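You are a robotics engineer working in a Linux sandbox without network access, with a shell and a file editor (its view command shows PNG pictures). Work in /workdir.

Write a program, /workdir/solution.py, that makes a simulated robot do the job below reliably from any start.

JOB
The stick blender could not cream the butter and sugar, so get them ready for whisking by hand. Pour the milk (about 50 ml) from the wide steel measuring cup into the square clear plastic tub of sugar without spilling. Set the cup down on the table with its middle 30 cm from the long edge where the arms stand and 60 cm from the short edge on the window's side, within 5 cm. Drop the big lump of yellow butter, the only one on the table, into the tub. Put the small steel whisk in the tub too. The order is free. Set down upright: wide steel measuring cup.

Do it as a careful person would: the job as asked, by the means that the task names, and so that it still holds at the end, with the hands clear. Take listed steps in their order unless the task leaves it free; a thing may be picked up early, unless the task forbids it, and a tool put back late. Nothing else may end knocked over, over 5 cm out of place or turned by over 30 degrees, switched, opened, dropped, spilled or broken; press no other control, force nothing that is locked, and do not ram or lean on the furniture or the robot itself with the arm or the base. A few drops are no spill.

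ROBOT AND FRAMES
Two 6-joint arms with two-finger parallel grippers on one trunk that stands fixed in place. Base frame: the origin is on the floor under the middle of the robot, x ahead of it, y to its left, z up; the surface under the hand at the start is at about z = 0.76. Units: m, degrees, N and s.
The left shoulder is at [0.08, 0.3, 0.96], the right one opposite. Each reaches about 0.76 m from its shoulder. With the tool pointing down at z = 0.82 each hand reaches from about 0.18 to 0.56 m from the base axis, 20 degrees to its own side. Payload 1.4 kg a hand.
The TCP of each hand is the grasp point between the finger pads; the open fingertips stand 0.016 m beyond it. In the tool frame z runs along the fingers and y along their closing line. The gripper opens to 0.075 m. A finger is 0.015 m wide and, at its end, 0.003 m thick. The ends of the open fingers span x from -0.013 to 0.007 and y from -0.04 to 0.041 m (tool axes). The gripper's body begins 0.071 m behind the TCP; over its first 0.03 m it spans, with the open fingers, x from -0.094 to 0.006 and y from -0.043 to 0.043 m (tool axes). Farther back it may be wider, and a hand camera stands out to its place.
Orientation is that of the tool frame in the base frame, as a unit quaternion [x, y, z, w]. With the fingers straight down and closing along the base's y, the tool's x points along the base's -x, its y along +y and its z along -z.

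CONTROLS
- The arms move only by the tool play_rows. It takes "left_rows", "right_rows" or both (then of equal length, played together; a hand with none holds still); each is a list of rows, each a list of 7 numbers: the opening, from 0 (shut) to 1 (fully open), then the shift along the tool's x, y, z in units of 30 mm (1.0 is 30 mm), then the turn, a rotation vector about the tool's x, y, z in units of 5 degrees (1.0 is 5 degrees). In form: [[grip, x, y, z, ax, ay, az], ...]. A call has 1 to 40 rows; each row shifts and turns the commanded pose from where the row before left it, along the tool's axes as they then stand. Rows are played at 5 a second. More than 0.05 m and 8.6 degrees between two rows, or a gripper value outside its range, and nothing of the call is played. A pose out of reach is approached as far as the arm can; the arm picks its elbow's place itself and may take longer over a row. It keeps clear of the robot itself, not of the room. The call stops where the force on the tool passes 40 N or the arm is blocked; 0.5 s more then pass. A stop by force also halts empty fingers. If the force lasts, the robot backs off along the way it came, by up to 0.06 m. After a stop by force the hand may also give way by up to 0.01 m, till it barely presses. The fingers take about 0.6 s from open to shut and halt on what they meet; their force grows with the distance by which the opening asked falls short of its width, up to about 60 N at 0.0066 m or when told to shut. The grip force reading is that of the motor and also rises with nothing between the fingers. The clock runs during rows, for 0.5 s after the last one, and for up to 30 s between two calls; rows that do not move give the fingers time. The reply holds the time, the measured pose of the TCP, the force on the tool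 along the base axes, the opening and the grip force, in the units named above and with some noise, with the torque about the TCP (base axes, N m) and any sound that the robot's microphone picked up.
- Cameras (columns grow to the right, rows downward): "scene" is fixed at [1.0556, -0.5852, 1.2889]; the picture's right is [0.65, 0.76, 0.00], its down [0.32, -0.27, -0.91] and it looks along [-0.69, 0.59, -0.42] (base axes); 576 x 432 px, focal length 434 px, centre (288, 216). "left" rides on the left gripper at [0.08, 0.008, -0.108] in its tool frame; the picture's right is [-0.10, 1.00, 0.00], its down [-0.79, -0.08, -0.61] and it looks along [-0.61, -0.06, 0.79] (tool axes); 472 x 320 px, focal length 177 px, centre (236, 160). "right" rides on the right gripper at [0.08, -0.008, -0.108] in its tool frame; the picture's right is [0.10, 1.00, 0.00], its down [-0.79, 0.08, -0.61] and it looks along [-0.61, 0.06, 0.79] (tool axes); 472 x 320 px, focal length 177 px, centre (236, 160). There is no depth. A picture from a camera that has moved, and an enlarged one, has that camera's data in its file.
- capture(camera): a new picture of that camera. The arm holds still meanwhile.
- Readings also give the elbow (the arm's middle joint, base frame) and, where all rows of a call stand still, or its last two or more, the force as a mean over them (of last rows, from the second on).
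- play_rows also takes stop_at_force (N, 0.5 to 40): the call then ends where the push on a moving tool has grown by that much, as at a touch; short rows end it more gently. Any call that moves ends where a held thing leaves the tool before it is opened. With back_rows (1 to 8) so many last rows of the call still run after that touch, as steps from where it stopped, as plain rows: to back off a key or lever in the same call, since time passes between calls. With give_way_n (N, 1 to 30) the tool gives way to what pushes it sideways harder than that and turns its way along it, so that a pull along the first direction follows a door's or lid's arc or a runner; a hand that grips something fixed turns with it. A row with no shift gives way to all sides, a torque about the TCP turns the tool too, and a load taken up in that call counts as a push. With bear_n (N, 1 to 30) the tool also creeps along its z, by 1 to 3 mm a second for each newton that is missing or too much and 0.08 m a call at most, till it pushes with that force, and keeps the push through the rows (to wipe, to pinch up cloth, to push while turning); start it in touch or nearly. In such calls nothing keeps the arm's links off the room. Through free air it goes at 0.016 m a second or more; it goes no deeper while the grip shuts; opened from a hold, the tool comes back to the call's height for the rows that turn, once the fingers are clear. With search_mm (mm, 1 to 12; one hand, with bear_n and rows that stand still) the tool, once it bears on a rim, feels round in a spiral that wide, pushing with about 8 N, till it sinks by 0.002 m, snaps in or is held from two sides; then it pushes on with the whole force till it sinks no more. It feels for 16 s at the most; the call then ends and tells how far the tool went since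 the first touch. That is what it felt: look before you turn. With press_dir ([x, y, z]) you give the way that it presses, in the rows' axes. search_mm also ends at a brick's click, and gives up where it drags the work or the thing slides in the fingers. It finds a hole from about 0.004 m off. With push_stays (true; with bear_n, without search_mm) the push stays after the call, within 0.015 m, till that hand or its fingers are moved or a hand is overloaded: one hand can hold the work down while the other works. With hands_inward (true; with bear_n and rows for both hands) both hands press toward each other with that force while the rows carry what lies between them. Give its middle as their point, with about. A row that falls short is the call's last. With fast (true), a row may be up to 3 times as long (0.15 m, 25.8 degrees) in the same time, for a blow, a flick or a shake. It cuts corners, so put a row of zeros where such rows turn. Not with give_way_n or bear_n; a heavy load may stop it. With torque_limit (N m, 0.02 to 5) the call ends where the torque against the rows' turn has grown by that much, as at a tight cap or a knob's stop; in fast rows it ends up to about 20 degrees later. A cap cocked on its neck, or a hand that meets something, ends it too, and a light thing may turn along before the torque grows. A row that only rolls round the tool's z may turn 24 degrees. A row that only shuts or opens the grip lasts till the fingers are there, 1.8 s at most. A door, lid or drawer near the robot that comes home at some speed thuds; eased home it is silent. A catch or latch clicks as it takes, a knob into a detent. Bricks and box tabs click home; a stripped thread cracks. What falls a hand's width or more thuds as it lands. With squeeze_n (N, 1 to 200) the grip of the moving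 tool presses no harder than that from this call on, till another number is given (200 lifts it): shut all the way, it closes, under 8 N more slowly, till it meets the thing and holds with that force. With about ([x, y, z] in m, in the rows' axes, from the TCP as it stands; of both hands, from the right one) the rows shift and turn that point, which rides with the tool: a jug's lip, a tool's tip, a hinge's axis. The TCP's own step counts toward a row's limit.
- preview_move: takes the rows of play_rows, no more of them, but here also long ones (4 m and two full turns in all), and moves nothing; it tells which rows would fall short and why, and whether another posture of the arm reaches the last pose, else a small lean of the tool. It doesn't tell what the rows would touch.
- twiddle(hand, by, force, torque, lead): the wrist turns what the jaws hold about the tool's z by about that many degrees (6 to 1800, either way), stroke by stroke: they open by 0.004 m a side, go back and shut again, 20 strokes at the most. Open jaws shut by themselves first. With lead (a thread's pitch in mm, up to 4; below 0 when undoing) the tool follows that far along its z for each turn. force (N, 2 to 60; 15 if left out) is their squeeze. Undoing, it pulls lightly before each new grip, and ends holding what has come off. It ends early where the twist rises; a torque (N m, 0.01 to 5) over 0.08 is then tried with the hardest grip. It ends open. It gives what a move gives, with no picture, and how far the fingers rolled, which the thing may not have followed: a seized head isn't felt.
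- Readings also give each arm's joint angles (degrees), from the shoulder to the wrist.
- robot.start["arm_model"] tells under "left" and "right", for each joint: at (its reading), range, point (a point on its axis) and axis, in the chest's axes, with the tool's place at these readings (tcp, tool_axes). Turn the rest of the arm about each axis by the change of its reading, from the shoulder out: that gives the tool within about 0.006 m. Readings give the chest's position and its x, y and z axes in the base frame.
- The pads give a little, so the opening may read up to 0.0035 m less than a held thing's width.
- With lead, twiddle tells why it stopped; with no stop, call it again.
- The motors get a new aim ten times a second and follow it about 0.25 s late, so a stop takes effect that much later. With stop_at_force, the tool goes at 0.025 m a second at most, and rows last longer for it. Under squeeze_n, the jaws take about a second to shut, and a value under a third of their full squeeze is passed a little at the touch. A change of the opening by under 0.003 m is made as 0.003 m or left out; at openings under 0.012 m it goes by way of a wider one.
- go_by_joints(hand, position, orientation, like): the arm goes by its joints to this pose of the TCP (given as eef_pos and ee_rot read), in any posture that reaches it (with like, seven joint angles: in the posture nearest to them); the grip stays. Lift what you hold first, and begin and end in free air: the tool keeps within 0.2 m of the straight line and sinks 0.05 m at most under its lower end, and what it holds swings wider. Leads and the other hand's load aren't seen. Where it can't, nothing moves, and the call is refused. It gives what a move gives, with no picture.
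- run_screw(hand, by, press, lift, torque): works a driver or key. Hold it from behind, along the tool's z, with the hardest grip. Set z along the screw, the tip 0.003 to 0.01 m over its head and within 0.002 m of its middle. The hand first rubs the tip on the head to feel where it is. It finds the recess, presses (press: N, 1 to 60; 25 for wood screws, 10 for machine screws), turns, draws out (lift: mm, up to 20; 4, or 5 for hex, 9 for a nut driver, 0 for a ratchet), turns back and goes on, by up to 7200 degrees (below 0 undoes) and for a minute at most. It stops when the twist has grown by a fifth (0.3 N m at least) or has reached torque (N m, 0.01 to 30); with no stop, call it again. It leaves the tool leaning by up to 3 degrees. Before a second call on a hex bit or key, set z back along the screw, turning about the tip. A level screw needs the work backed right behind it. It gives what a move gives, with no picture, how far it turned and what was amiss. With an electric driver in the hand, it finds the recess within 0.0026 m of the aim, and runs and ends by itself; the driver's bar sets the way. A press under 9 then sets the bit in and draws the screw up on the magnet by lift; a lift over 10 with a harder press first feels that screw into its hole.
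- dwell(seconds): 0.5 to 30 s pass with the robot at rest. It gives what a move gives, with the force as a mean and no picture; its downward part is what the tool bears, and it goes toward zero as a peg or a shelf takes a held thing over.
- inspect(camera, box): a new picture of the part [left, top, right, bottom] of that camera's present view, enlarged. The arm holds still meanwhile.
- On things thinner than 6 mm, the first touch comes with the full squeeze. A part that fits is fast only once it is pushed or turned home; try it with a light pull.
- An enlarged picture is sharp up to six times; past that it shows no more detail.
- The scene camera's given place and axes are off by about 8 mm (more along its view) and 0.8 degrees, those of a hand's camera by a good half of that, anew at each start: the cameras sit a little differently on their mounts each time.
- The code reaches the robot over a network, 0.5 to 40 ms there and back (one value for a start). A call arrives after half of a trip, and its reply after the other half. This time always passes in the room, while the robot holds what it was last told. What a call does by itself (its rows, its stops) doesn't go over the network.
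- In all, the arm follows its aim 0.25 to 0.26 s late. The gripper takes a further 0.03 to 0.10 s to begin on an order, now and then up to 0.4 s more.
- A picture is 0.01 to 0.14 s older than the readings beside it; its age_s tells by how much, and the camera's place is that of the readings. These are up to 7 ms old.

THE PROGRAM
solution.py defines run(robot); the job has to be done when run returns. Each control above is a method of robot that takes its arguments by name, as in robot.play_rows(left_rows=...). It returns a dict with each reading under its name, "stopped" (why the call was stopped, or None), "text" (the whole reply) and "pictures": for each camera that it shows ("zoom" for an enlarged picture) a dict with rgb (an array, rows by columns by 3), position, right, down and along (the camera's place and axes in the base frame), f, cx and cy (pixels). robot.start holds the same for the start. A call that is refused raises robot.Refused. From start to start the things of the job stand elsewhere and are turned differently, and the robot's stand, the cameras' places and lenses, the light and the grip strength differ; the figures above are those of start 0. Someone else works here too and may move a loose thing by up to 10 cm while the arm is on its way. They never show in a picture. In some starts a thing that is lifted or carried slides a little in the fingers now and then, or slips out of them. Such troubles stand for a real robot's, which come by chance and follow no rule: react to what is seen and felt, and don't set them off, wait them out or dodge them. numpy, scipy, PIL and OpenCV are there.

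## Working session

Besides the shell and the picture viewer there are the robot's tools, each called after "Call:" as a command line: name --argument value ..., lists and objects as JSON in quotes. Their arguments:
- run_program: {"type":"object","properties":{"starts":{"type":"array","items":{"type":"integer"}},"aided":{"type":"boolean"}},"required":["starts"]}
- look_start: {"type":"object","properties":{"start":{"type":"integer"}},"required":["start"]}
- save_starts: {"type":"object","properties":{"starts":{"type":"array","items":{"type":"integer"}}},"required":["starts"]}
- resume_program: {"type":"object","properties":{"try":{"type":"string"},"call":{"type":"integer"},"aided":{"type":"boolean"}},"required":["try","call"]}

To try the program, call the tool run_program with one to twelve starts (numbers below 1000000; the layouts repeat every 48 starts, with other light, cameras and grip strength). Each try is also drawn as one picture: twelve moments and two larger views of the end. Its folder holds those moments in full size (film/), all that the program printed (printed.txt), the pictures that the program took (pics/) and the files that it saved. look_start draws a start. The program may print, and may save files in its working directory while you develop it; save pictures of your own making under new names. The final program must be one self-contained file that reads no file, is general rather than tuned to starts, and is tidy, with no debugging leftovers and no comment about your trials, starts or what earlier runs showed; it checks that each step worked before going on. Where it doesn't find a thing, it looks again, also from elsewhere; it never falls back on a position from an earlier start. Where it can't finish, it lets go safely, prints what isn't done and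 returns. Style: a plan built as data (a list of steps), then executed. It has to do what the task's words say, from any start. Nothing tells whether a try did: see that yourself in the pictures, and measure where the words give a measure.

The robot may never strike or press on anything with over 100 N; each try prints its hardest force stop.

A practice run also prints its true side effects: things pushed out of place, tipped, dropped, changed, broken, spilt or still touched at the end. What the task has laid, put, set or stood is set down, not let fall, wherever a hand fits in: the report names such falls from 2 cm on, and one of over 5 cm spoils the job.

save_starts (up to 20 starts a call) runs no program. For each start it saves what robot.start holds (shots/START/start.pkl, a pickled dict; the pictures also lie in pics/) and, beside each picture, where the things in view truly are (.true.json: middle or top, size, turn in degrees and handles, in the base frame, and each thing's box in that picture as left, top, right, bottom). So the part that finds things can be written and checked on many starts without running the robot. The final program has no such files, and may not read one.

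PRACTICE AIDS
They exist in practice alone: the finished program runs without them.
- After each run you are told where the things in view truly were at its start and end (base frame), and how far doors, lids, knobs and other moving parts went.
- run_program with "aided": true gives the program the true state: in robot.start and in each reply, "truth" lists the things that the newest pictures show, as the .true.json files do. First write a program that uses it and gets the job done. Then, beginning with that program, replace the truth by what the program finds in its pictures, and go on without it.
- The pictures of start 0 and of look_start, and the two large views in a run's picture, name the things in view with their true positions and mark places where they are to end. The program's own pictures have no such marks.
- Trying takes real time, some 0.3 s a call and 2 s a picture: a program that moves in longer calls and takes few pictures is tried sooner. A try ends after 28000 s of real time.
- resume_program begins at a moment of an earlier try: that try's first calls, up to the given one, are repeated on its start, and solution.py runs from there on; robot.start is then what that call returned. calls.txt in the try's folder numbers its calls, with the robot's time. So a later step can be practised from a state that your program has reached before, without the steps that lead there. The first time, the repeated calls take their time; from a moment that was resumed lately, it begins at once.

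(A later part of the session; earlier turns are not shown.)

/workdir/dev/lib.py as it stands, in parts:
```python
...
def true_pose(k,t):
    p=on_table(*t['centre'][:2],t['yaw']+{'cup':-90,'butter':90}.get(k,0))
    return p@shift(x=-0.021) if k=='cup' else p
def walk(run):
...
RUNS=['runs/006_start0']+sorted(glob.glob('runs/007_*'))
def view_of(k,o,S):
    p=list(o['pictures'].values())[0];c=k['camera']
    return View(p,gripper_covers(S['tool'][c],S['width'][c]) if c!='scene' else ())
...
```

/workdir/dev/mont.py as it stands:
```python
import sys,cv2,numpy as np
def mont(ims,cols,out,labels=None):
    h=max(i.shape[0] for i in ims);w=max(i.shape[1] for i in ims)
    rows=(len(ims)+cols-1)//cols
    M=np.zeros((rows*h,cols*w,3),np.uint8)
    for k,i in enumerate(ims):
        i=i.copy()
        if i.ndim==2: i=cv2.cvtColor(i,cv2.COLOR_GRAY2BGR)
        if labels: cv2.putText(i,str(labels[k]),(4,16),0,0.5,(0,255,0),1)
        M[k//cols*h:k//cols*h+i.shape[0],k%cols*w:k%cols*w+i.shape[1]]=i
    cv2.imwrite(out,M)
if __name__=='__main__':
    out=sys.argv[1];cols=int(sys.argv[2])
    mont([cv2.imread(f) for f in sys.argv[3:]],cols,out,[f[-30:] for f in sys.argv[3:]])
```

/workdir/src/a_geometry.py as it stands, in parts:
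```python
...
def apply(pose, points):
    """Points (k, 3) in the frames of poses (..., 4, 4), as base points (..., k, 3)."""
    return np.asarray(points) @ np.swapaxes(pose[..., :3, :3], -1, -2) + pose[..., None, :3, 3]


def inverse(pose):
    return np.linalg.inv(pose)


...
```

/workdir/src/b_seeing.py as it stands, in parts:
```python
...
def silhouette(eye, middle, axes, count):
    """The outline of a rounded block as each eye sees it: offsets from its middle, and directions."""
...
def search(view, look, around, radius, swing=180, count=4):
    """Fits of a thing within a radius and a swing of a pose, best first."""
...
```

```bash
cd /workdir && cat src/c_planning.py
```

```text
# ---------------------------------------------------------------- planning
# Poses are rated by their ease: 1 where joints and surroundings leave plenty of room,
# 0 where they leave none.

AMPLE_DEGREES, AMPLE_ROOM, ENOUGH = 20.0, 0.03, 0.2
SIGHT = {"butter": ((0, 0, 0.025), 0.25, 13), "cup": ((0.01, 0, 0.04), 0.26, 10), "whisk": ((-0.04, 0, 0.012), 0.28, 17)}
PARK = {side: shift(0.27, 0.4 * OUTWARD[side], 1.03) @ pointing(0, 20) for side in SIDES}

Hold = namedtuple("Hold", "pose liking opening width serves")
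Grip = namedtuple("Grip", "side hold relay")


class Room:
    """What stands on the table, and how much room it leaves to the arms."""

    def __init__(self):
        self.things = {}
        self.clutter = None
        self.edge = None
        self.goal = None
        self.butter_in_tub = None
        self.parked = {side: arm_balls(side, joints_for(side, PARK[side])[0], FULL_OPENING) for side in SIDES}

    def distance(self, points, skip=()):
        """From points to the nearest thing other than the table top."""
        nearest = np.hypot(np.maximum(0, points[..., 0] - 0.17), np.maximum(0, points[..., 2] - 0.9))
        if self.clutter is not None:
            nearest = np.minimum(nearest, self.clutter.distance(points))
        for name, pose in self.things.items():
            if name in skip:
                continue
            if name == "tub":
                nearest = np.minimum(nearest, tub_distance(pose, points))
                continue
            close = np.linalg.norm(points - place_of(pose), axis=-1) < 0.22
            offsets = points[close][:, None] - apply(pose, BALLS[name][:, :3])
            apart = (np.sqrt(np.einsum("ijk,ijk->ij", offsets, offsets)) - BALLS[name][:, 3]).min(-1)
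            nearest[close] = np.minimum(nearest[close], apart)
        return nearest

    def clearance(self, side, joints, opening, skip=(), load=None, lifted=False):
        """The room round an arm in postures (n, 6); load holds a carried thing's balls in the tool frame."""
        centres, radii = arm_balls(side, joints, opening)
        over_table = centres[..., 2] - TABLE - radii + 0.008
        room = over_table[:, 0 if lifted else 4:].min(-1)
        if load is not None:
            carried = apply(arm_frames(side, joints)[-1], load[:, :3])
            room = np.minimum(room, (self.distance(carried, skip) - load[:, 3]).min(-1) + 0.008)
            if lifted:
                room = np.minimum(room, (carried[..., 2] - TABLE - load[:, 3]).min(-1) + 0.008)
        others, sizes = self.parked[OTHER[side]]
        to_other = np.linalg.norm(centres[:, -12:, None] - others[-12:], axis=-1) - sizes[-12:] - radii[-12:, None]
        return np.minimum.reduce([room, (self.distance(centres, skip) - radii).min(-1), to_other.min((1, 2)) - 0.02])

    def ease(self, side, tools, opening, skip=(), load=None):
        joints, spare = joints_for(side, tools.reshape(-1, 4, 4))
        ease = np.minimum(spare / AMPLE_DEGREES, 1.0)
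        usable = np.flatnonzero(ease > 0)
        for first in range(0, len(usable), 2000):
            chunk = usable[first:first + 2000]
            ease[chunk] = np.minimum(ease[chunk], self.clearance(side, joints[chunk], opening, skip, load) / AMPLE_ROOM)
        return ease.reshape(tools.shape[:-2])

    def way_ease(self, side, ways, opening, skip=(), load=None):
        """The least ease along each way (..., poses, 4, 4); a jump of the joints rules a way out."""
        joints, spare = joints_for(side, ways)
        ease = np.minimum(spare.min(-1) / AMPLE_DEGREES, 1.0)
        ease[np.abs(np.diff(joints, axis=-2)).max((-1, -2)) > 90] = -1.0
        usable = ease > 0
        ease[usable] = self.ease(side, ways[usable], opening, skip, load).min(-1)
        return ease


def load_of(name, hold):
    """The balls of a held thing in the tool frame."""
    return np.c_[apply(inverse(hold), BALLS[name][:, :3]), BALLS[name][:, 3]]


def holds_for(name):
    """The ways to hold a thing."""
    def family(poses, liking, opening, width, serves=True):
        return [Hold(pose, like, opening, width, serves) for pose, like in zip(poses, liking)]

    if name == "cup":
        lean, flip = mesh([-45, -30, -15, 0, 15, 30, 45, 52, 58, 64], [0, 180])
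        poses = shift(*(SLEEVE_FOOT + SLEEVE_TOP) / 2) @ pointing(180, lean) @ turn("z", flip) @ shift(0.006, 0, 0.004)
        holds = family(poses, 1 - np.abs(lean - 45) / 250, 0.05, 0.014)
        azimuth, lean = mesh([-40, -20, 0, 20, 40, 145, 160, 180, 200, 215], [0, 15, 28, 40])
        poses = shift(z=0.024) @ pointing(azimuth, lean) @ shift(x=0.005)
        hand, handle = hand_balls(FULL_OPENING), BALLS["cup"][-4:]
        apart = np.linalg.norm(apply(poses, hand[:, :3])[:, :, None] - handle[:, :3], axis=-1)
        clear = (apart - hand[:, 3:] - handle[:, 3]).min((1, 2)) > 0.006
        return holds + family(poses[clear], 0.55 - lean[clear] / 400, FULL_OPENING, 2 * CUP_RADIUS, False)
    if name == "whisk":
        lean, flip, roll = mesh([-40, -30, -20, -10, 0, 10, 20, 30, 40], [0, 180], [-24, -12, 0, 12, 24])
        poses = shift(-0.07, 0, 0.011) @ turn("x", roll) @ pointing(0, lean) @ turn("z", flip) @ shift(0.003, 0, -0.006)
        return family(poses, 1 - np.abs(lean) / 400 - np.abs(roll) / 100, 0.045, 0.014)
    azimuth, lean, roll = mesh(np.arange(0, 360, 90), [-30, -15, 0, 15, 30, 40], [-15, 0, 15])
    poses = shift(z=0.024) @ turn("z", azimuth) @ turn("x", roll) @ pointing(0, lean) @ shift(x=0.005)
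    return family(poses, 1 - np.abs(lean) / 200 - np.abs(roll) / 100 - 0.25 * (azimuth % 180 > 0), FULL_OPENING, 0.04)


def look_pose(name, thing, hold):
    """The tool, turned as for the grasp, where its camera has the thing in clear view."""
    point, distance, angle = SIGHT[name]
    in_tool = apply(inverse(hold), [point])[0]
    wanted = CAMERA_IN_TOOL + distance * turn("y", -angle)[:3, 2]
    return thing @ hold @ shift(*(in_tool - wanted))


def grasp_ease(room, side, name, things, hold):
    """The ease of looking at, grasping and lifting a thing at each of its poses."""
    grasp, look = things @ hold.pose, look_pose(name, things, hold.pose)
    ways = np.stack([look, grasp @ shift(z=-0.04), grasp, shift(z=0.06) @ grasp], -3)
    return room.way_ease(side, ways, hold.opening, skip=[name])


def pour_poses(tub, handle, lip, tilt):
    """The cup, tilted over the tub's middle at the rim's point that lies `lip` round from the handle."""
    clear = TUB_HEIGHT + 0.02 + CUP_HEIGHT * np.maximum(np.cos(np.radians(tilt)), 0)
    return (shift(*place_of(tub)) @ turn("z", handle + lip) @ shift(-0.012, 0, clear) @ turn("y", tilt)
            @ shift(-CUP_RADIUS, 0, -CUP_HEIGHT) @ turn("z", -lip))


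FULL_TILT = 115.0


def best_pour(room, side, hold):
    """(ease, handle azimuth, lip angle) of the easiest pour."""
    handle, lip = mesh(np.arange(0, 360, 8), [-130, -115, -100, -85, 85, 100, 115, 130])
    ways = pour_poses(room.things["tub"], handle[:, None], lip[:, None], np.linspace(0, FULL_TILT, 7)) @ hold
    ease = room.way_ease(side, ways, 0.014, skip=["cup"])
    best = np.argmax(ease + joints_for(side, ways)[1].min(-1) / 400)
    return ease[best], handle[best], lip[best]


def best_stand(room, side, hold):
    """(ease, pose) for the cup at its goal, giving way a little to anything that stands there."""
    yaw, dx, dy = mesh(np.arange(0, 360, 10), [-0.02, 0, 0.02], [-0.02, 0, 0.02])
    stands = on_table(room.goal[0] + dx, room.goal[1] + dy, yaw) @ shift(x=-0.01)
    tools = stands @ hold
    ways = np.stack([shift(z=0.1) @ tools, tools, tools @ shift(z=-0.06)], -3)
    ease = room.way_ease(side, ways, 0.05, skip=["cup"], load=load_of("cup", hold))
    best = np.argmax(np.minimum(ease, 0.5) - 10 * np.hypot(dx, dy) + joints_for(side, ways)[1].min(-1) / 400)
    return ease[best], stands[best]


def best_drop(room, side, hold):
    """(ease, tool pose) for letting the butter go in the tub's mouth."""
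    tub = room.things["tub"]
    heading = np.degrees(np.arctan2(*(place_of(tub) - arm_base(side))[1::-1]))
    azimuth, lean, height = mesh(heading + np.array([-20, 0, 20]), np.arange(20, 90, 10), [-0.01, 0.01, 0.03])
    middle = apply(inverse(hold), [(0, 0, 0.026)])[0]
    tools = shift(*place_of(tub)) @ shift(z=TUB_HEIGHT + height) @ pointing(azimuth, lean) @ shift(*-middle)
    ways = np.stack([shift(z=0.06 - height) @ tools, tools], -3)
    ease = room.way_ease(side, ways, 0.055, skip=["butter"])
    best = np.argmax(np.minimum(ease, 0.5) - 2 * height - lean / 1000 - np.abs(azimuth - heading) / 1000)
    return ease[best], tools[best]


WHISK_RISE = 0.148


def best_insertion(room, side, hold):
    """(ease, tool pose) for the whisk with its wires on the sugar and its handle leaning to the rim."""
    tub = room.things["tub"]
    azimuth, lean, spin = mesh(np.arange(0, 360, 15), [14, 22, 28], np.arange(0, 360, 15))
    bulbs = shift(*place_of(tub)) @ turn("z", azimuth) @ shift(0.018, 0, 0.012 + 0.023)
    tools = bulbs @ turn("y", 90 - lean) @ turn("x", spin) @ turn("y", 4.4) @ shift(*-WHISK_BULB) @ hold
    ways = np.stack([shift(z=WHISK_RISE) @ tools, tools, tools @ shift(z=-0.04)], -3)
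    ease = room.way_ease(side, ways, 0.035, skip=["whisk"])
    merit = np.minimum(ease, 0.7) - np.abs(lean - 22) / 100
    if room.butter_in_tub is not None:
        merit += 8 * np.linalg.norm(place_of(bulbs)[:, :2] - room.butter_in_tub[:2], axis=-1) * (ease > ENOUGH)
    best = np.argmax(merit + joints_for(side, ways)[1].min(-1) / 400)
    return ease[best], tools[best]


USES = {"pour": best_pour, "stand": best_stand, "drop": best_drop, "insert": best_insertion}


def free_spots(room, name):
    """Poses on the near part of the table where a thing can be set down to be grasped anew."""
    here = room.things[name]
    x, y, yaw = mesh(room.edge + np.array([0.08, 0.14, 0.2, 0.26]), np.arange(-0.36, 0.37, 0.08), np.arange(0, 360, 30))
    spots = np.concatenate([on_table(x, y, yaw), here @ turn("z", np.arange(30, 360, 30))])
    balls = BALLS[name]
    centres = apply(spots, balls[:, :3])
    apart = (room.distance(centres, skip=[name]) - balls[:, 3]).min(-1)
    return spots[(apart > 0.04) & ((centres[..., 0] - balls[:, 3]).min(-1) > room.edge + 0.03)]


def plan_grip(room, name, uses):
    """Which hand takes a thing how; relay is where to set it down first if no hold serves its uses."""
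    options = [(side, hold) for side in SIDES for hold in holds_for(name)]
    here = room.things[name]
    liking = np.array([hold.liking for _, hold in options])
    now = np.array([grasp_ease(room, side, name, here[None], hold)[0] for side, hold in options])
    serves = np.array([min(USES[use](room, side, hold.pose)[0] for use in uses)
                       if hold.serves and (ease > 0 or hold.liking > 0.89) else -1.0
                       for ease, (side, hold) in zip(now, options)])

    def merit(ease):
        return np.where(ease > ENOUGH, np.minimum(ease, 0.7), ease - 3)

    direct = merit(np.minimum(now, serves)) + liking
    best = np.argmax(direct)
    if min(now[best], serves[best]) > 1.5 * ENOUGH:
        return Grip(*options[best], None)

    spots = free_spots(room, name)
    firsts, finals = np.flatnonzero(now > ENOUGH), np.flatnonzero(serves > 1.5 * ENOUGH)
    there = {k: grasp_ease(room, options[k][0], name, spots, options[k][1]) for k in {*firsts, *finals}}
    worth = np.full(len(spots), -9.0)
    for k in finals:
        worth = np.maximum(worth, merit(np.minimum(there[k], serves[k])) + liking[k])
    handy = np.hypot(spots[:, 0, 3] - room.edge - 0.12, np.abs(spots[:, 1, 3]) - 0.15)
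    worth = np.where(worth > 0, worth + 1, -5 * handy)
    worth -= 0.6 * np.linalg.norm(place_of(spots) - place_of(here), axis=-1)
    worth -= np.abs(wrap(yaw_of(spots) - yaw_of(here))) / 1500
    relays = np.array([merit(np.minimum(now[k], there[k])) + liking[k] + worth for k in firsts])
    if relays.size and relays.max() > (2 if direct[best] > 0 else 0):
        k, spot = np.unravel_index(np.argmax(relays), relays.shape)
        return Grip(*options[firsts[k]], spots[spot])
    if direct[best] > 0:
        return Grip(*options[best], None)
    raise Trouble(f"no hand can take the {name} where it is")


def joint_way(side, start, end):
    """Tool poses on the way on which all joints turn evenly."""
    first, last = joints_for(side, start)[0], joints_for(side, end)[0]
    count = int(np.abs(last - first).max() / 4) + 2
    return arm_frames(side, np.linspace(first, last, count))[-1]


def free_way(room, side, start, end, opening, skip=(), load=None):
    """A way of the tool from start to end that keeps clear of everything."""
    def rated(stops):
        way = np.concatenate([joint_way(side, a, b) for a, b in zip(stops, stops[1:])])
        clear = room.clearance(side, joints_for(side, way)[0], opening, skip, load, lifted=True)
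        travelled = np.r_[0, np.cumsum(np.linalg.norm(np.diff(place_of(way), axis=0), axis=-1))]
        wanted = np.minimum(0.035, np.minimum(clear[0] + travelled / 6, clear[-1] + (travelled[-1] - travelled) / 6))
        return np.maximum(wanted - clear - 0.002, 0).max(), travelled[-1], way

    lack, _, way = rated([start, end])
    if lack == 0:
        return way

    def eased(pose):
        joints = joints_for(side, pose)[0]
        poses = [pose, shift(z=0.06) @ pose, pose @ shift(z=-0.06)]
        poses += [arm_frames(side, joints - [0, rise, 0, 0, 0, 0])[-1] for rise in (12, 28)]
        return [p for p in poses if p is pose or joints_for(side, p)[1] > 2]

    ways = [rated([start, a, b, end]) for a in eased(start) for b in eased(end)]
    ways += [rated([start, a, PARK[side], b, end]) for a in eased(start)[::2] for b in eased(end)[::2]]
    lack, _, way = min(ways, key=lambda w: 100 * w[0] + w[1])
    if lack > 0.02:
        raise Trouble("no clear way for the hand")
    return way


def level_way(room, name, side, hold, start, end, lowest):
    """A way of the tool on which a held thing keeps upright: up, across round the arm's base, down."""
    def polar(pose):
        x, y, _ = place_of(pose) - arm_base(side)
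        return np.array([np.hypot(x, y), np.degrees(np.arctan2(y, x)), yaw_of(pose), pose[2, 3]])

    first, last = polar(start), polar(end)
    heights = TABLE + np.array([lowest, 0.07, 0.12, TUB_HEIGHT + 0.03])
    leave, arrive, pull, extra = (v[:, None] for v in mesh(
        np.unique(np.maximum(heights, first[3])), np.unique(np.maximum(heights, last[3])), [0, 0.05, 0.1], [0, -360, 360]))
    t = np.linspace(0, 1, 25)
    radius = first[0] + t * (last[0] - first[0]) - pull * np.sin(np.pi * t)
    angle = first[1] + t * (last[1] - first[1])
    yaw = first[2] + t * (wrap(last[2] - first[2]) + extra)
    top = np.maximum(leave, arrive)
    height = top - (top - leave) * np.maximum(0, 1 - 2 * t) - (top - arrive) * np.maximum(0, 2 * t - 1)
    across = shift(*arm_base(side)[:2], height) @ turn("z", angle) @ shift(x=radius) @ turn("z", yaw - angle)
    ease = room.way_ease(side, across @ hold, 0.02, [name], load_of(name, hold))
    best = np.argmax(np.minimum(ease, 0.7) - (top + (leave + arrive) / 4 + pull + np.abs(extra) / 1000)[:, 0])
    if ease[best] < 0.05:
        raise Trouble(f"no level way for the {name}")
    return np.concatenate([across[best], [end]]) @ hold
```

```bash
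cd /workdir && cat src/d_motion.py dev/job1.py dev/lib.py dev/t19.py
```

```text
# ---------------------------------------------------------------- moving

Pace = namedtuple("Pace", "step angle")
BRISK, STEADY, GENTLE, CREEP = Pace(0.04, 7.0), Pace(0.025, 5.0), Pace(0.014, 3.5), Pace(0.006, 2.0)


class Hand:
    """One arm with its gripper: what it was told (aim) and what it reads (tool, width)."""

    def __init__(self, robot, side):
        self.robot, self.side = robot, side
        self.read(robot.start)
        self.aim = self.tool
        self.opening = FULL_OPENING

    def read(self, reply):
        self.tool = shift(*reply[f"{self.side}_eef_pos"])
        self.tool[:3, :3] = Rotation.from_quat(reply[f"{self.side}_ee_rot"]).as_matrix()
        self.width = reply[f"{self.side}_width"]

    def play(self, poses, **options):
        """Plays one row for each pose; returns why the call fell short, or None."""
        rows = []
        for pose in poses:
            step = inverse(self.aim) @ pose
            spin = Rotation.from_matrix(step[:3, :3]).as_rotvec(degrees=True)
            rows.append([float(v) for v in (self.opening / FULL_OPENING, *place_of(step) / 0.03, *spin / 5)])
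            self.aim = pose
        try:
            reply = self.robot.play_rows(**{f"{self.side}_rows": rows}, **options)
        except self.robot.Refused as refusal:
            self.aim = self.tool
            return str(refusal)
        self.read(reply)
        problem = reply["stopped"] or next((key for key in reply if "out of reach" in key), None)
        if problem:
            self.aim = self.tool
        return problem

    def follow(self, way, pace, **options):
        """Goes through the poses, starting and stopping softly; returns why it fell short, or None."""
        way = [self.aim, *way]
        lengths = [max(d / pace.step, a / pace.angle) + 1e-9 for d, a in map(gap, way, way[1:])]
        marks = np.r_[0, np.cumsum(lengths)]
        calls = int(marks[-1] / 35) + 1
        share = marks[-1] / calls
        count = int(share) + 3
        speeds = np.minimum(np.minimum(np.arange(1, count + 1), np.arange(count, 0, -1)) / 3, 1)
        for call in range(calls):
            at = np.interp(share * (call + np.cumsum(speeds) / speeds.sum()), marks, np.arange(len(way)))
            legs = np.minimum(at.astype(int), len(way) - 2)
            problem = self.play([between(way[k], way[k + 1], [t - k])[0] for k, t in zip(legs, at)], **options)
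            if problem:
                return problem
        return None

    def move(self, way, pace, **options):
        problem = self.follow(way, pace, **options)
        if problem:
            raise Trouble(f"the {self.side} hand stopped: {problem}")

    def settle(self, target, within=0.0015):
        """Makes up for the soft joints' lag."""
        for _ in range(2):
            miss = place_of(target) - place_of(self.tool)
            if not within < np.linalg.norm(miss) < 0.025:
                return
            self.move([shift(*miss) @ self.aim], CREEP)

    def set_fingers(self, opening, **options):
        self.opening = opening
        self.play([self.aim] * 2, **options)

import pickle
class Log:
    def __init__(s,robot): s.r=robot;s.start=robot.start;s.Refused=robot.Refused;s.L=[('start',{},robot.start)];s.T={};s.note(robot.start,'');s.tag=''
    def note(s,o,n):
        for t in o.get('truth',[]):
            k={'butter piece':'butter','clear plastic tub':'tub','wide steel measuring cup':'cup','small steel whisk':'whisk'}.get(t['name'])
            if t['name']=='sponge': s.corner=np.array(t['centre'][:2])+[-0.12,1.25]
            if k:
                if k in s.T and np.linalg.norm(np.subtract(t['centre'],s.T[k]['centre']))>0.003: print('     TRUE',len(s.L),s.tag,k,s.T[k]['centre'],'->',t['centre'],t['yaw'],t['tilt'])
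                s.T[k]=t
    def __getattr__(s,n):
        def f(**k):
            o=getattr(s.r,n)(**k);s.L.append((n,dict(k,tag=s.tag),o));s.note(o,n)
            if o.get('stopped'): print('     STOP',len(s.L),s.tag,o['stopped'])
            for x in o:
                if 'sound' in x or 'heard' in x or 'reach' in x: print('     ',x,o[x])
            return o
        return f
    def save(s): pickle.dump(s.L,open('log.pkl','wb'))
def run(robot):
    r=Log(robot);H={s:Hand(r,s) for s in SIDES};room=Room();room.edge=r.corner[0];room.goal=r.corner+[0.3,-0.6]
    def upd(skip=()):
        for k,t in r.T.items():
            if k in skip or k in done: continue
            p=on_table(*t['centre'][:2],t['yaw']+{'cup':-90,'butter':90}.get(k,0));room.things[k]=p@shift(x=-0.021) if k=='cup' else p
    def shot(side,tag,X=None,rad=0.1):
        r.tag=tag;p=r.capture(camera=side)['pictures'][side]
        if X is not None:
            d=X-p['position'];z=d@p['along'];u=np.array([p['cx']+p['f']*(d@p['right'])/z,p['cy']+p['f']*(d@p['down'])/z]);s=p['f']*rad/z;Hh,W=p['rgb'].shape[:2]
            b=[int(x) for x in [max(0,u[0]-s*W/Hh),max(0,u[1]-s),min(W,u[0]+s*W/Hh),min(Hh,u[1]+s)]]
            if b[2]-b[0]>10 and b[3]-b[1]>10: r.inspect(camera=side,box=b)
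    def go(h,T,skip=(),load=None): h.move(free_way(room,h.side,h.aim,T,max(h.width,h.opening),skip,load),BRISK if load is None else STEADY)
    def info(h,t): o=[l for l in r.L if l[0]=='play_rows'][-1][2];print('  ',t,'t',o['time'],'w',h.width,'F',o[h.side+'_contact_force'],'lag',((place_of(h.tool)-place_of(h.aim))*1000).round(1))
    def pick(n,uses):
        for i in range(5):
            upd();g=plan_grip(room,n,uses);h=H[g.side];o=H[OTHER[g.side]]
            if gap(o.aim,PARK[o.side])[0]>0.02: go(o,PARK[o.side])
            print(n,g.side,g.hold.pose[:3,2].round(2),g.hold.width,g.relay is not None)
            h.opening=g.hold.opening;old=room.things[n];go(h,look_pose(n,old,g.hold.pose));shot(h.side,'look '+n,place_of(old)+[0,0,.035],0.12 if n=='whisk' else 0.07);upd()
            if gap(old,room.things[n])[0]>0.01: continue
            G=room.things[n]@g.hold.pose;h.move([G@shift(z=-0.035)],STEADY);h.settle(G@shift(z=-0.035));shot(h.side,'near '+n);upd()
            if gap(old,room.things[n])[0]>0.01: h.move([G@shift(z=-0.07)],STEADY);continue
            r.tag='down';h.follow([G],CREEP,stop_at_force=15);info(h,'down')
            h.set_fingers(0,squeeze_n=6 if n=='butter' else 35);info(h,'shut');shot(h.side,'shut '+n)
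            hold=inverse(room.things[n])@h.tool
            r.tag='lift';h.move([shift(z=0.02)@h.aim],CREEP);info(h,'lift');shot(h.side,'lifted '+n)
            if h.width<0.005: h.set_fingers(g.hold.opening);h.move([h.aim@shift(z=-0.06)],STEADY);continue
            if g.relay is None: return h,hold
            stand(h,n,hold,g.relay,g.hold.opening,0.02)
    def stand(h,n,hold,P,op,low):
        r.tag='carry';h.move(level_way(room,n,h.side,hold,h.aim@inverse(hold),shift(z=0.015)@P,low),GENTLE);info(h,'over');shot(h.side,'over '+n)
        r.tag='lower';h.follow([shift(z=-0.012)@P@hold],CREEP,stop_at_force=6);info(h,'lowered');print('    height',((h.tool@inverse(hold))[2,3]-TABLE).round(4));shot(h.side,'lowered '+n)
        h.set_fingers(op);h.move([h.aim@shift(z=-0.07)],GENTLE);shot(h.side,'left '+n);upd()
    done=set()
    try:
        upd()
        for s in SIDES:
            o=OUTWARD[s];go(H[s],shift(0.29,0.2*o,1.04)@pointing(0,12));shot(s,'survey')
            go(H[s],shift(0.44,0.16*o,1.07)@pointing(-10*o,28));shot(s,'survey')
            if s=='left': go(H[s],shift(0.4,0.52,1.06)@pointing(20,25));shot(s,'edge')
            go(H[s],PARK[s]);shot(s,'park')
        h,hold=pick('butter',['drop']);e,T=best_drop(room,h.side,hold);r.tag='carry'
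        go(h,shift(z=0.07)@T@shift(z=-0.09),['butter'],load_of('butter',hold));shot(h.side,'stage butter');shot('scene','stage');upd(['butter']);e,T=best_drop(room,h.side,hold)
        go(h,shift(z=0.06)@T,['butter'],load_of('butter',hold));shot(h.side,'above butter');h.move([T],GENTLE);info(h,'drop');shot('scene','drop',place_of(room.things['tub'])+[0,0,.1],0.14)
        h.set_fingers(0.058);h.move([shift(z=0.06)@T,shift(z=0.09)@T@shift(z=-0.08)],GENTLE);shot(h.side,'dropped');done.add('butter');del room.things['butter'];room.butter_in_tub=np.array(r.T['butter']['centre'])
        h,hold=pick('cup',['pour','stand']);e,a,l=best_pour(room,h.side,hold);print('pour',e,a,l)
        P=pour_poses(room.things['tub'],a,l,0);r.tag='carry'
        h.move(level_way(room,'cup',h.side,hold,h.aim@inverse(hold),shift(z=0.02)@P@shift(x=0.03),0.03),GENTLE);shot(h.side,'stage cup');shot('scene','stage');upd(['cup']);e,a,l=best_pour(room,h.side,hold)
        tub=room.things['tub'];h.move([pour_poses(tub,a,l,0)@hold],GENTLE);h.settle(pour_poses(tub,a,l,0)@hold);shot(h.side,'above cup')
        for t0,t1 in [(0,45),(45,80),(80,FULL_TILT)]:
            r.tag='pour';h.move(pour_poses(tub,a,l,np.linspace(t0,t1,10))@hold,CREEP);info(h,'pour');shot('scene','pour',place_of(tub)+[0,0,.12],0.14)
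        r.dwell(seconds=2);shot(h.side,'poured');h.move(pour_poses(tub,a,l,np.linspace(FULL_TILT,0,20))@hold,STEADY);shot(h.side,'upright')
        stand(h,'cup',hold,best_stand(room,h.side,hold)[1],0.05,0.03);print('goal',room.goal,r.T['cup'])
        h,hold=pick('whisk',['insert']);e,T=best_insertion(room,h.side,hold);r.tag='carry'
        go(h,shift(z=WHISK_RISE+0.01)@T,['whisk'],load_of('whisk',hold));shot(h.side,'stage whisk');shot('scene','stage');upd(['whisk']);e,T=best_insertion(room,h.side,hold)
        h.move([shift(z=WHISK_RISE)@T,shift(z=0.05)@T],GENTLE);r.tag='insert';h.follow([T],CREEP,stop_at_force=6);info(h,'in');shot('scene','in',place_of(room.things['tub'])+[0,0,.12],0.16);shot(h.side,'inserted')
        h.set_fingers(0.04);h.move([h.aim@shift(z=-0.07)],GENTLE);shot('scene','end',place_of(room.things['tub'])+[0,0,.12],0.16);done.add('whisk');del room.things['whisk']
        go(h,PARK[h.side]);shot(h.side,'end')
    except Trouble as e: print('TROUBLE',e)
    finally: r.save()
import pickle,sys,glob,re,cv2,numpy as np
sys.path.insert(0,'/workdir/dev')
from mont import mont
np.set_printoptions(precision=1,suppress=True,linewidth=200)
for _f in sorted(glob.glob('/workdir/src/[a-d]*.py')): exec(compile(open(_f).read(),_f,'exec'))
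NAMES={'butter piece':'butter','clear plastic tub':'tub','wide steel measuring cup':'cup','small steel whisk':'whisk'}
def true_pose(k,t):
    p=on_table(*t['centre'][:2],t['yaw']+{'cup':-90,'butter':90}.get(k,0))
    return p@shift(x=-0.021) if k=='cup' else p
def walk(run):
    "yields (index,name,kwargs,reply,state) with state: T truth, tool/width/joints per side, corner"
    L=pickle.load(open(run+'/log.pkl','rb'));S={'T':{},'tool':{},'width':{},'joints':{},'corner':None}
    for i,(n,k,o) in enumerate(L):
        for t in o.get('truth',[]):
            if t['name']=='sponge' and S['corner'] is None: S['corner']=np.array(t['centre'][:2])+[-0.12,1.25]
            if t['name'] in NAMES: S['T']={**S['T'],NAMES[t['name']]:t}
        for s in SIDES:
            if s+'_eef_pos' in o:
                P=shift(*o[s+'_eef_pos']);P[:3,:3]=Rotation.from_quat(o[s+'_ee_rot']).as_matrix()
                S['tool']={**S['tool'],s:P};S['width']={**S['width'],s:o[s+'_width']}
        yield i,n,k,o,dict(S)
RUNS=['runs/006_start0']+sorted(glob.glob('runs/007_*'))
def view_of(k,o,S):
    p=list(o['pictures'].values())[0];c=k['camera']
    return View(p,gripper_covers(S['tool'][c],S['width'][c]) if c!='scene' else ())
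def draw(v,name,pose,im=None,z=1):
    if im is None: im=cv2.resize((v.rgb[...,::-1]*(0.6+0.4*v.free[...,None])).astype('u1'),None,fx=z,fy=z,interpolation=cv2.INTER_CUBIC)
    if pose is None: return im
    eye=apply(inverse(pose),[v.eye])
    for p in LOOKS[name].parts(eye):
        uv=v.project(apply(pose,p.points).reshape(-1,3))[0]
        col=(0,255,0) if p.cue=='edge' else (255,0,0) if p.weight>0 else (0,0,255)
        for u in uv: cv2.circle(im,tuple(np.clip((u+0.5)*z,-999,9999).astype(int).tolist()),1,col,-1)
    return im
def perr(name,pose,t):
    T=true_pose(name,t);return np.r_[(place_of(pose)-place_of(T))*1000,wrap(yaw_of(pose)-yaw_of(T),LOOKS[name].period)]
def true_views(runs=None,qmin=0.55):
    for run in runs or RUNS:
        C=pickle.load(open(run+'/cams.pkl','rb'))
        for i,n,k,o,S in walk(run):
            j=i-(n=='inspect')
            if n in('capture','inspect') and j in C and C[j][2]>qmin:
                v=view_of(k,o,S);R,t,q=C[j];v.camera=shift(*t);v.camera[:3,:3]=R;v.eye=np.array(t);yield run,i,n,k,v,S
def crop(v,name,pose,size=300,rad=None,marks=True):
    rad=rad or {'cup':.075,'butter':.05,'whisk':.14,'tub':.12}[name]
    c=apply(pose,[{'cup':(0.015,0,.04),'butter':(0,0,.028),'whisk':(0,0,.01),'tub':(0,0,.08)}[name]])[0];u,z=v.project(c);s=size/2/(v.focal*rad/max(z,.05))
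    M=np.array([[s,0,size/2-s*u[0]],[0,s,size/2-s*u[1]]]);im=cv2.warpAffine((v.rgb[...,::-1]*(0.6+0.4*v.free[...,None])).astype('u1'),M,(size,size),flags=cv2.INTER_CUBIC)
    if marks:
      for p in LOOKS[name].parts(apply(inverse(pose),[v.eye])):
        if p.along is None and marks<2: continue
        for w in v.project(apply(pose,p.points).reshape(-1,3))[0]: cv2.circle(im,tuple(np.clip(M@np.r_[w,1],-999,9999).round().astype(int).tolist()),1,(0,255,0) if p.along is not None else (255,0,0) if p.weight>0 else (0,0,255),-1)
    return im
from lib import *
R={};ims=[];lab=[]
for run in RUNS:
    for i,n,k,o,S in walk(run):
        if n not in('capture','inspect'): continue
        w=k['tag'].split()+[''];c=k['camera']
        if c=='scene': name='tub';key=f'scene {n} {w[0]}'
        elif w[0] in('look','near','left') : name=w[1];key=f'{k["tag"]} {n}'
        elif w[0] in('stage','above') and w[1]!='whisk': name='tub';key=k['tag']
        else: continue
        if not re.search(sys.argv[1],key): continue
        v=view_of(k,o,S);T=true_pose(name,S['T'][name]);L=LOOKS[name]
        F=search(v,L,T,0.03,20,3)
        if not F: R.setdefault(key,[]).append('-');continue
        e=perr(name,F[0].pose,S['T'][name])
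        fp=max([f.score for d in [(.07,0),(-.07,0),(0,.07),(0,-.07)] for f in search(v,L,shift(*d)@T,0.02,10,1) if np.linalg.norm(place_of(f.pose)-place_of(F[0].pose))>0.025]+[0])
        R.setdefault(key,[]).append(f'{F[0].score*100:.0f}/{fp*100:.0f}({np.linalg.norm(e[:3]):.0f},{e[3]:.0f})')
        if F[0].score<float(sys.argv[2]): ims.append(crop(v,name,F[0].pose));lab.append(f'{run[-1]}.{i} {key} {F[0].score:.2f}')
for k in sorted(R): print(k,*R[k])
if ims: mont(ims[:24],6,'v/a.png',lab)
```

```bash
cd /workdir && time python3 dev/t19.py "stage|above|scene" 0.55
```

```text
above butter 61/42(19,1) 63/47(24,5) 44/41(13,5) 84/63(14,-6) 63/50(5,0) 58/53(54,15) 64/40(6,-2) 75/53(19,-2) 83/29(10,4)
above cup 78/45(10,0) 39/51(49,9) 50/43(37,-7) 52/39(8,-4) 43/41(14,3) 44/41(43,7) 59/51(20,-1) 55/38(7,4) 44/47(119,-12)
scene capture drop 74/58(19,-1) 73/41(17,-1) 76/47(19,-3) 73/72(20,3) 65/36(8,4) 53/48(3,-2) 73/61(6,0) 77/62(24,-2) 79/76(39,1)
scene capture end 79/77(18,-1) 84/61(12,-0) 76/69(15,-0) 69/49(18,-2) 63/38(19,2) 46/49(3,-3) 78/57(6,0) 78/76(27,-3)
scene capture in 76/51(18,1) 85/43(11,-1) 73/50(16,-1) 69/47(18,1) 63/40(18,-1) 56/55(35,-1) 69/59(6,-0) 80/71(38,1)
scene capture pour 81/34(16,1) 86/68(17,1) 69/37(18,6) 76/43(6,-2) 81/68(12,1) 80/52(13,1) 73/49(16,-1) 76/51(17,-1) 83/39(16,-1) 69/46(12,3) 74/42(12,-2) 74/33(11,4) 60/37(15,-1) 62/41(8,4) 66/35(12,1) 44/45(4,-3) 44/48(25,-0) 45/46(11,-0) 69/56(12,-1) 69/35(6,-0) 67/36(8,-1) 77/72(22,-1) 76/67(21,-2) 56/35(20,-2) 77/54(43,1) 79/58(22,-5) 76/53(42,1)
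scene capture stage 88/87(16,1) 87/34(17,1) 81/41(17,4) 92/48(20,-0) 89/59(7,0) 89/49(16,-0) 80/48(16,1) 80/49(18,0) 78/62(17,1) 82/82(27,-1) 79/41(19,-2) 77/76(16,-3) 70/52(16,2) 62/32(14,-0) 67/39(25,1) 52/42(8,-3) 45/47(3,0) 47/48(28,-0) 83/68(5,-1) 79/72(9,-1) 75/33(6,0) 89/83(21,-2) 84/81(24,-0) 88/81(37,1) 86/76(44,1) 86/75(41,0)
scene inspect drop 74/33(17,0) 75/39(14,1) 85/60(16,-1) 80/45(14,1) 66/36(19,1) 57/50(6,-1) 68/49(5,0) 77/40(20,-3) 76/68(39,1)
scene inspect end 82/31(20,1) 87/52(11,1) 85/57(16,-0) 73/49(15,1) 65/38(12,3) 49/49(6,-2) 76/67(6,-0) 79/60(37,-2)
scene inspect in 81/39(20,-1) 87/39(11,-0) 81/54(17,-0) 72/45(13,1) 67/40(15,-0) 56/54(40,0) 67/47(6,-1) 81/44(34,-0)
scene inspect pour 79/63(16,1) 83/80(16,1) 69/63(16,1) 81/43(9,-2) 85/48(10,1) 84/67(10,0) 83/60(18,-1) 85/71(17,-1) 89/70(17,-1) 74/51(13,2) 80/42(13,1) 79/47(12,2) 60/35(20,0) 63/33(9,2) 68/34(17,1) 50/45(16,-1) 47/47(24,-3) 46/45(29,-1) 64/38(12,-1) 66/29(10,-1) 63/36(7,-1) 76/65(20,-1) 76/33(20,-3) 53/36(36,-1) 76/64(16,-1) 78/63(19,-4) 76/62(21,-3)
stage butter 75/37(8,0) 76/60(30,5) 49/37(15,-3) 88/42(15,-4) 75/47(5,3) 57/50(68,3) 69/39(9,-2) 75/38(24,-3) 87/42(12,2)
stage cup 83/38(12,1) 38/47(48,5) 56/50(18,4) 58/35(7,-2) 47/47(8,2) 41/38(4,2) 65/51(23,-2) 66/64(20,-4) 41/50(53,2)
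real	0m35.082s
user	0m34.947s
sys	0m0.299s
```

View /workdir/v/a.png

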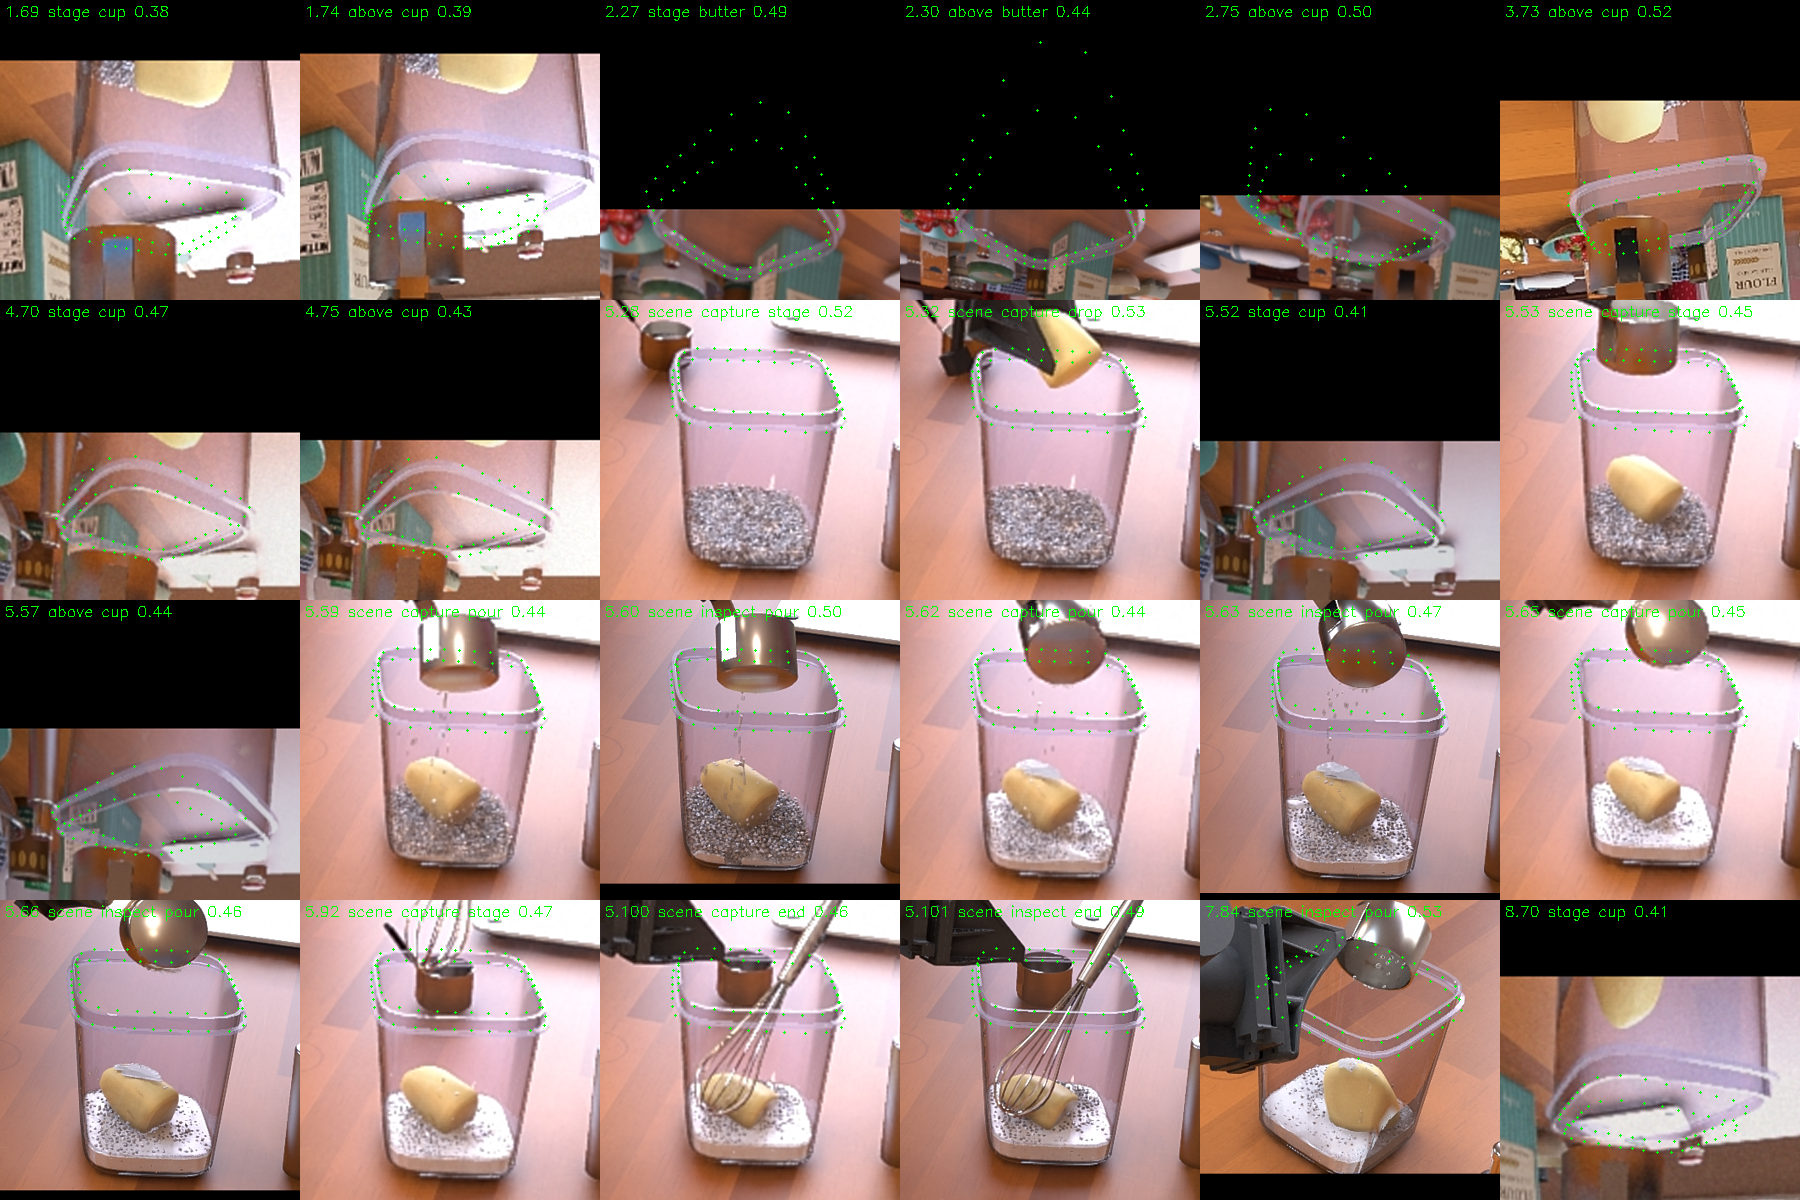

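```bash
cd /workdir && cat > dev/t20.py <<'E'
from lib import *
for run in RUNS:
    out=[]
    for i,n,k,o,S in walk(run):
        if n not in('capture','inspect') or k['tag'] not in('look butter','near butter'): continue
        v=view_of(k,o,S);T=true_pose('butter',S['T']['butter']);L=LOOKS['butter']
        F=search(v,L,T,0.03,20,2)
        if not F: continue
        P=F[0].pose;eye=apply(inverse(P),[v.eye]);mid=np.array([0,0,.027]);ol,_=silhouette(eye,mid,np.diag([.027,.0165,.028]),40)
        inn=apply(P,np.concatenate([mid+s*ol[0] for s in(.3,.55,.8)]));ou=apply(P,np.concatenate([mid+s*ol[0] for s in(1.3,1.6)]))
        ok=v.at(v.free,inn)>.9;ok2=v.at(v.free,ou)>.9
        warm=(v.warmth>.3)&(v.brightness>70)&(v.free>0)
        f=lambda a:' '.join(f'{x*100:.0f}' for x in a)
        print(run[-1],k['tag'][:4],n[:3],'med',f([np.median(v.hue[warm])]),'in',f(np.percentile(v.at(v.hue,inn)[ok],[5,25,75])),'out',f(np.percentile(v.at(v.hue,ou)[ok2],[25,75,95])),'warm in',f(np.percentile(v.at(v.warmth,inn)[ok],[5,95])),'sc',f([F[0].score]))
E
python3 dev/t20.py; cat dev/show.py
```

```text
0 look cap med 35 in 53 56 73 out 32 35 37 warm in 24 67 sc 68
0 look ins med 35 in 52 55 85 out 31 35 37 warm in 23 67 sc 70
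0 near cap med 35 in 51 53 55 out 21 35 37 warm in 44 68 sc 42
1 look cap med 39 in 72 93 100 out 30 37 39 warm in 12 41 sc 95
1 look ins med 34 in 70 82 98 out 30 36 38 warm in 22 43 sc 100
1 near cap med 39 in 77 86 105 out 30 37 39 warm in 17 34 sc 98
2 look cap med 32 in 49 54 58 out 27 34 35 warm in 40 67 sc 55
2 look ins med 31 in 50 54 59 out 27 34 34 warm in 40 67 sc 61
2 near cap med 32 in 49 51 55 out 31 36 37 warm in 44 68 sc 41
3 look cap med 38 in 64 73 88 out 36 39 40 warm in 18 43 sc 91
3 look ins med 38 in 62 70 80 out 35 38 39 warm in 26 45 sc 93
3 near cap med 36 in 57 61 67 out 30 35 37 warm in 39 55 sc 79
4 look cap med 38 in 61 69 82 out 34 38 40 warm in 21 52 sc 96
4 look ins med 38 in 60 68 81 out 34 38 39 warm in 23 53 sc 94
4 near cap med 38 in 62 65 71 out 38 39 50 warm in 36 52 sc 88
5 look cap med 36 in 59 61 70 out 36 37 38 warm in 22 41 sc 88
5 look ins med 36 in 58 60 63 out 34 36 38 warm in 32 42 sc 83
5 near cap med 37 in 58 59 62 out 35 38 39 warm in 32 41 sc 74
6 look cap med 37 in 56 59 86 out 32 36 38 warm in 17 65 sc 61
6 look ins med 34 in 54 57 69 out 31 35 37 warm in 27 66 sc 69
6 near cap med 37 in 54 58 85 out 34 39 41 warm in 19 60 sc 72
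6 look cap med 41 in 66 74 97 out 39 43 45 warm in 19 42 sc 97
6 look ins med 40 in 65 69 77 out 37 42 43 warm in 32 45 sc 102
6 near cap med 41 in 63 67 78 out 38 45 99 warm in 26 47 sc 80
7 look cap med 37 in 59 63 69 out 28 34 36 warm in 36 56 sc 89
7 look ins med 35 in 58 64 69 out 28 34 36 warm in 36 56 sc 88
7 near cap med 37 in 54 58 63 out 26 33 34 warm in 44 60 sc 65
8 look cap med 36 in 60 63 68 out 25 34 49 warm in 35 56 sc 87
8 look ins med 36 in 56 62 69 out 24 34 35 warm in 35 59 sc 88
8 near cap med 35 in 58 60 66 out 29 35 53 warm in 37 59 sc 72
import sys,pickle,cv2,re
from mont import mont
L=pickle.load(open(sys.argv[1]+'/log.pkl','rb'));pat=sys.argv[2];cols=int(sys.argv[3]) if len(sys.argv)>3 else 4;W=int(sys.argv[4]) if len(sys.argv)>4 else 400
ims=[];lab=[]
for i,(n,k,o) in enumerate(L):
    if n in('capture','inspect'):
        t=f"{i} {n[0]} {k['camera']} {k.get('tag','')}"
        if re.search(pat,t):
            im=list(o['pictures'].values())[0]['rgb'][...,::-1];ims.append(cv2.resize(im,(W,W*im.shape[0]//im.shape[1]),interpolation=cv2.INTER_AREA));lab.append(t)
mont(ims,cols,'v/a.png',lab)
```

```bash
cd /workdir && cat > dev/t21.py <<'E'
from lib import *
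ims=[];lab=[]
for run in RUNS:
    for i,n,k,o,S in walk(run):
        if n=='capture' and re.search(sys.argv[1],k['tag']) and k['camera']!='scene':
            ims.append(list(o['pictures'].values())[0]['rgb'][...,::-1].copy());lab.append(f'{run[-1]}.{i} {k["tag"]} {k["camera"]}')
mont(ims[:20],4,'v/a.png',lab)
E
python3 dev/t21.py "stage whisk|inserted"
```

```text
(no output)
```

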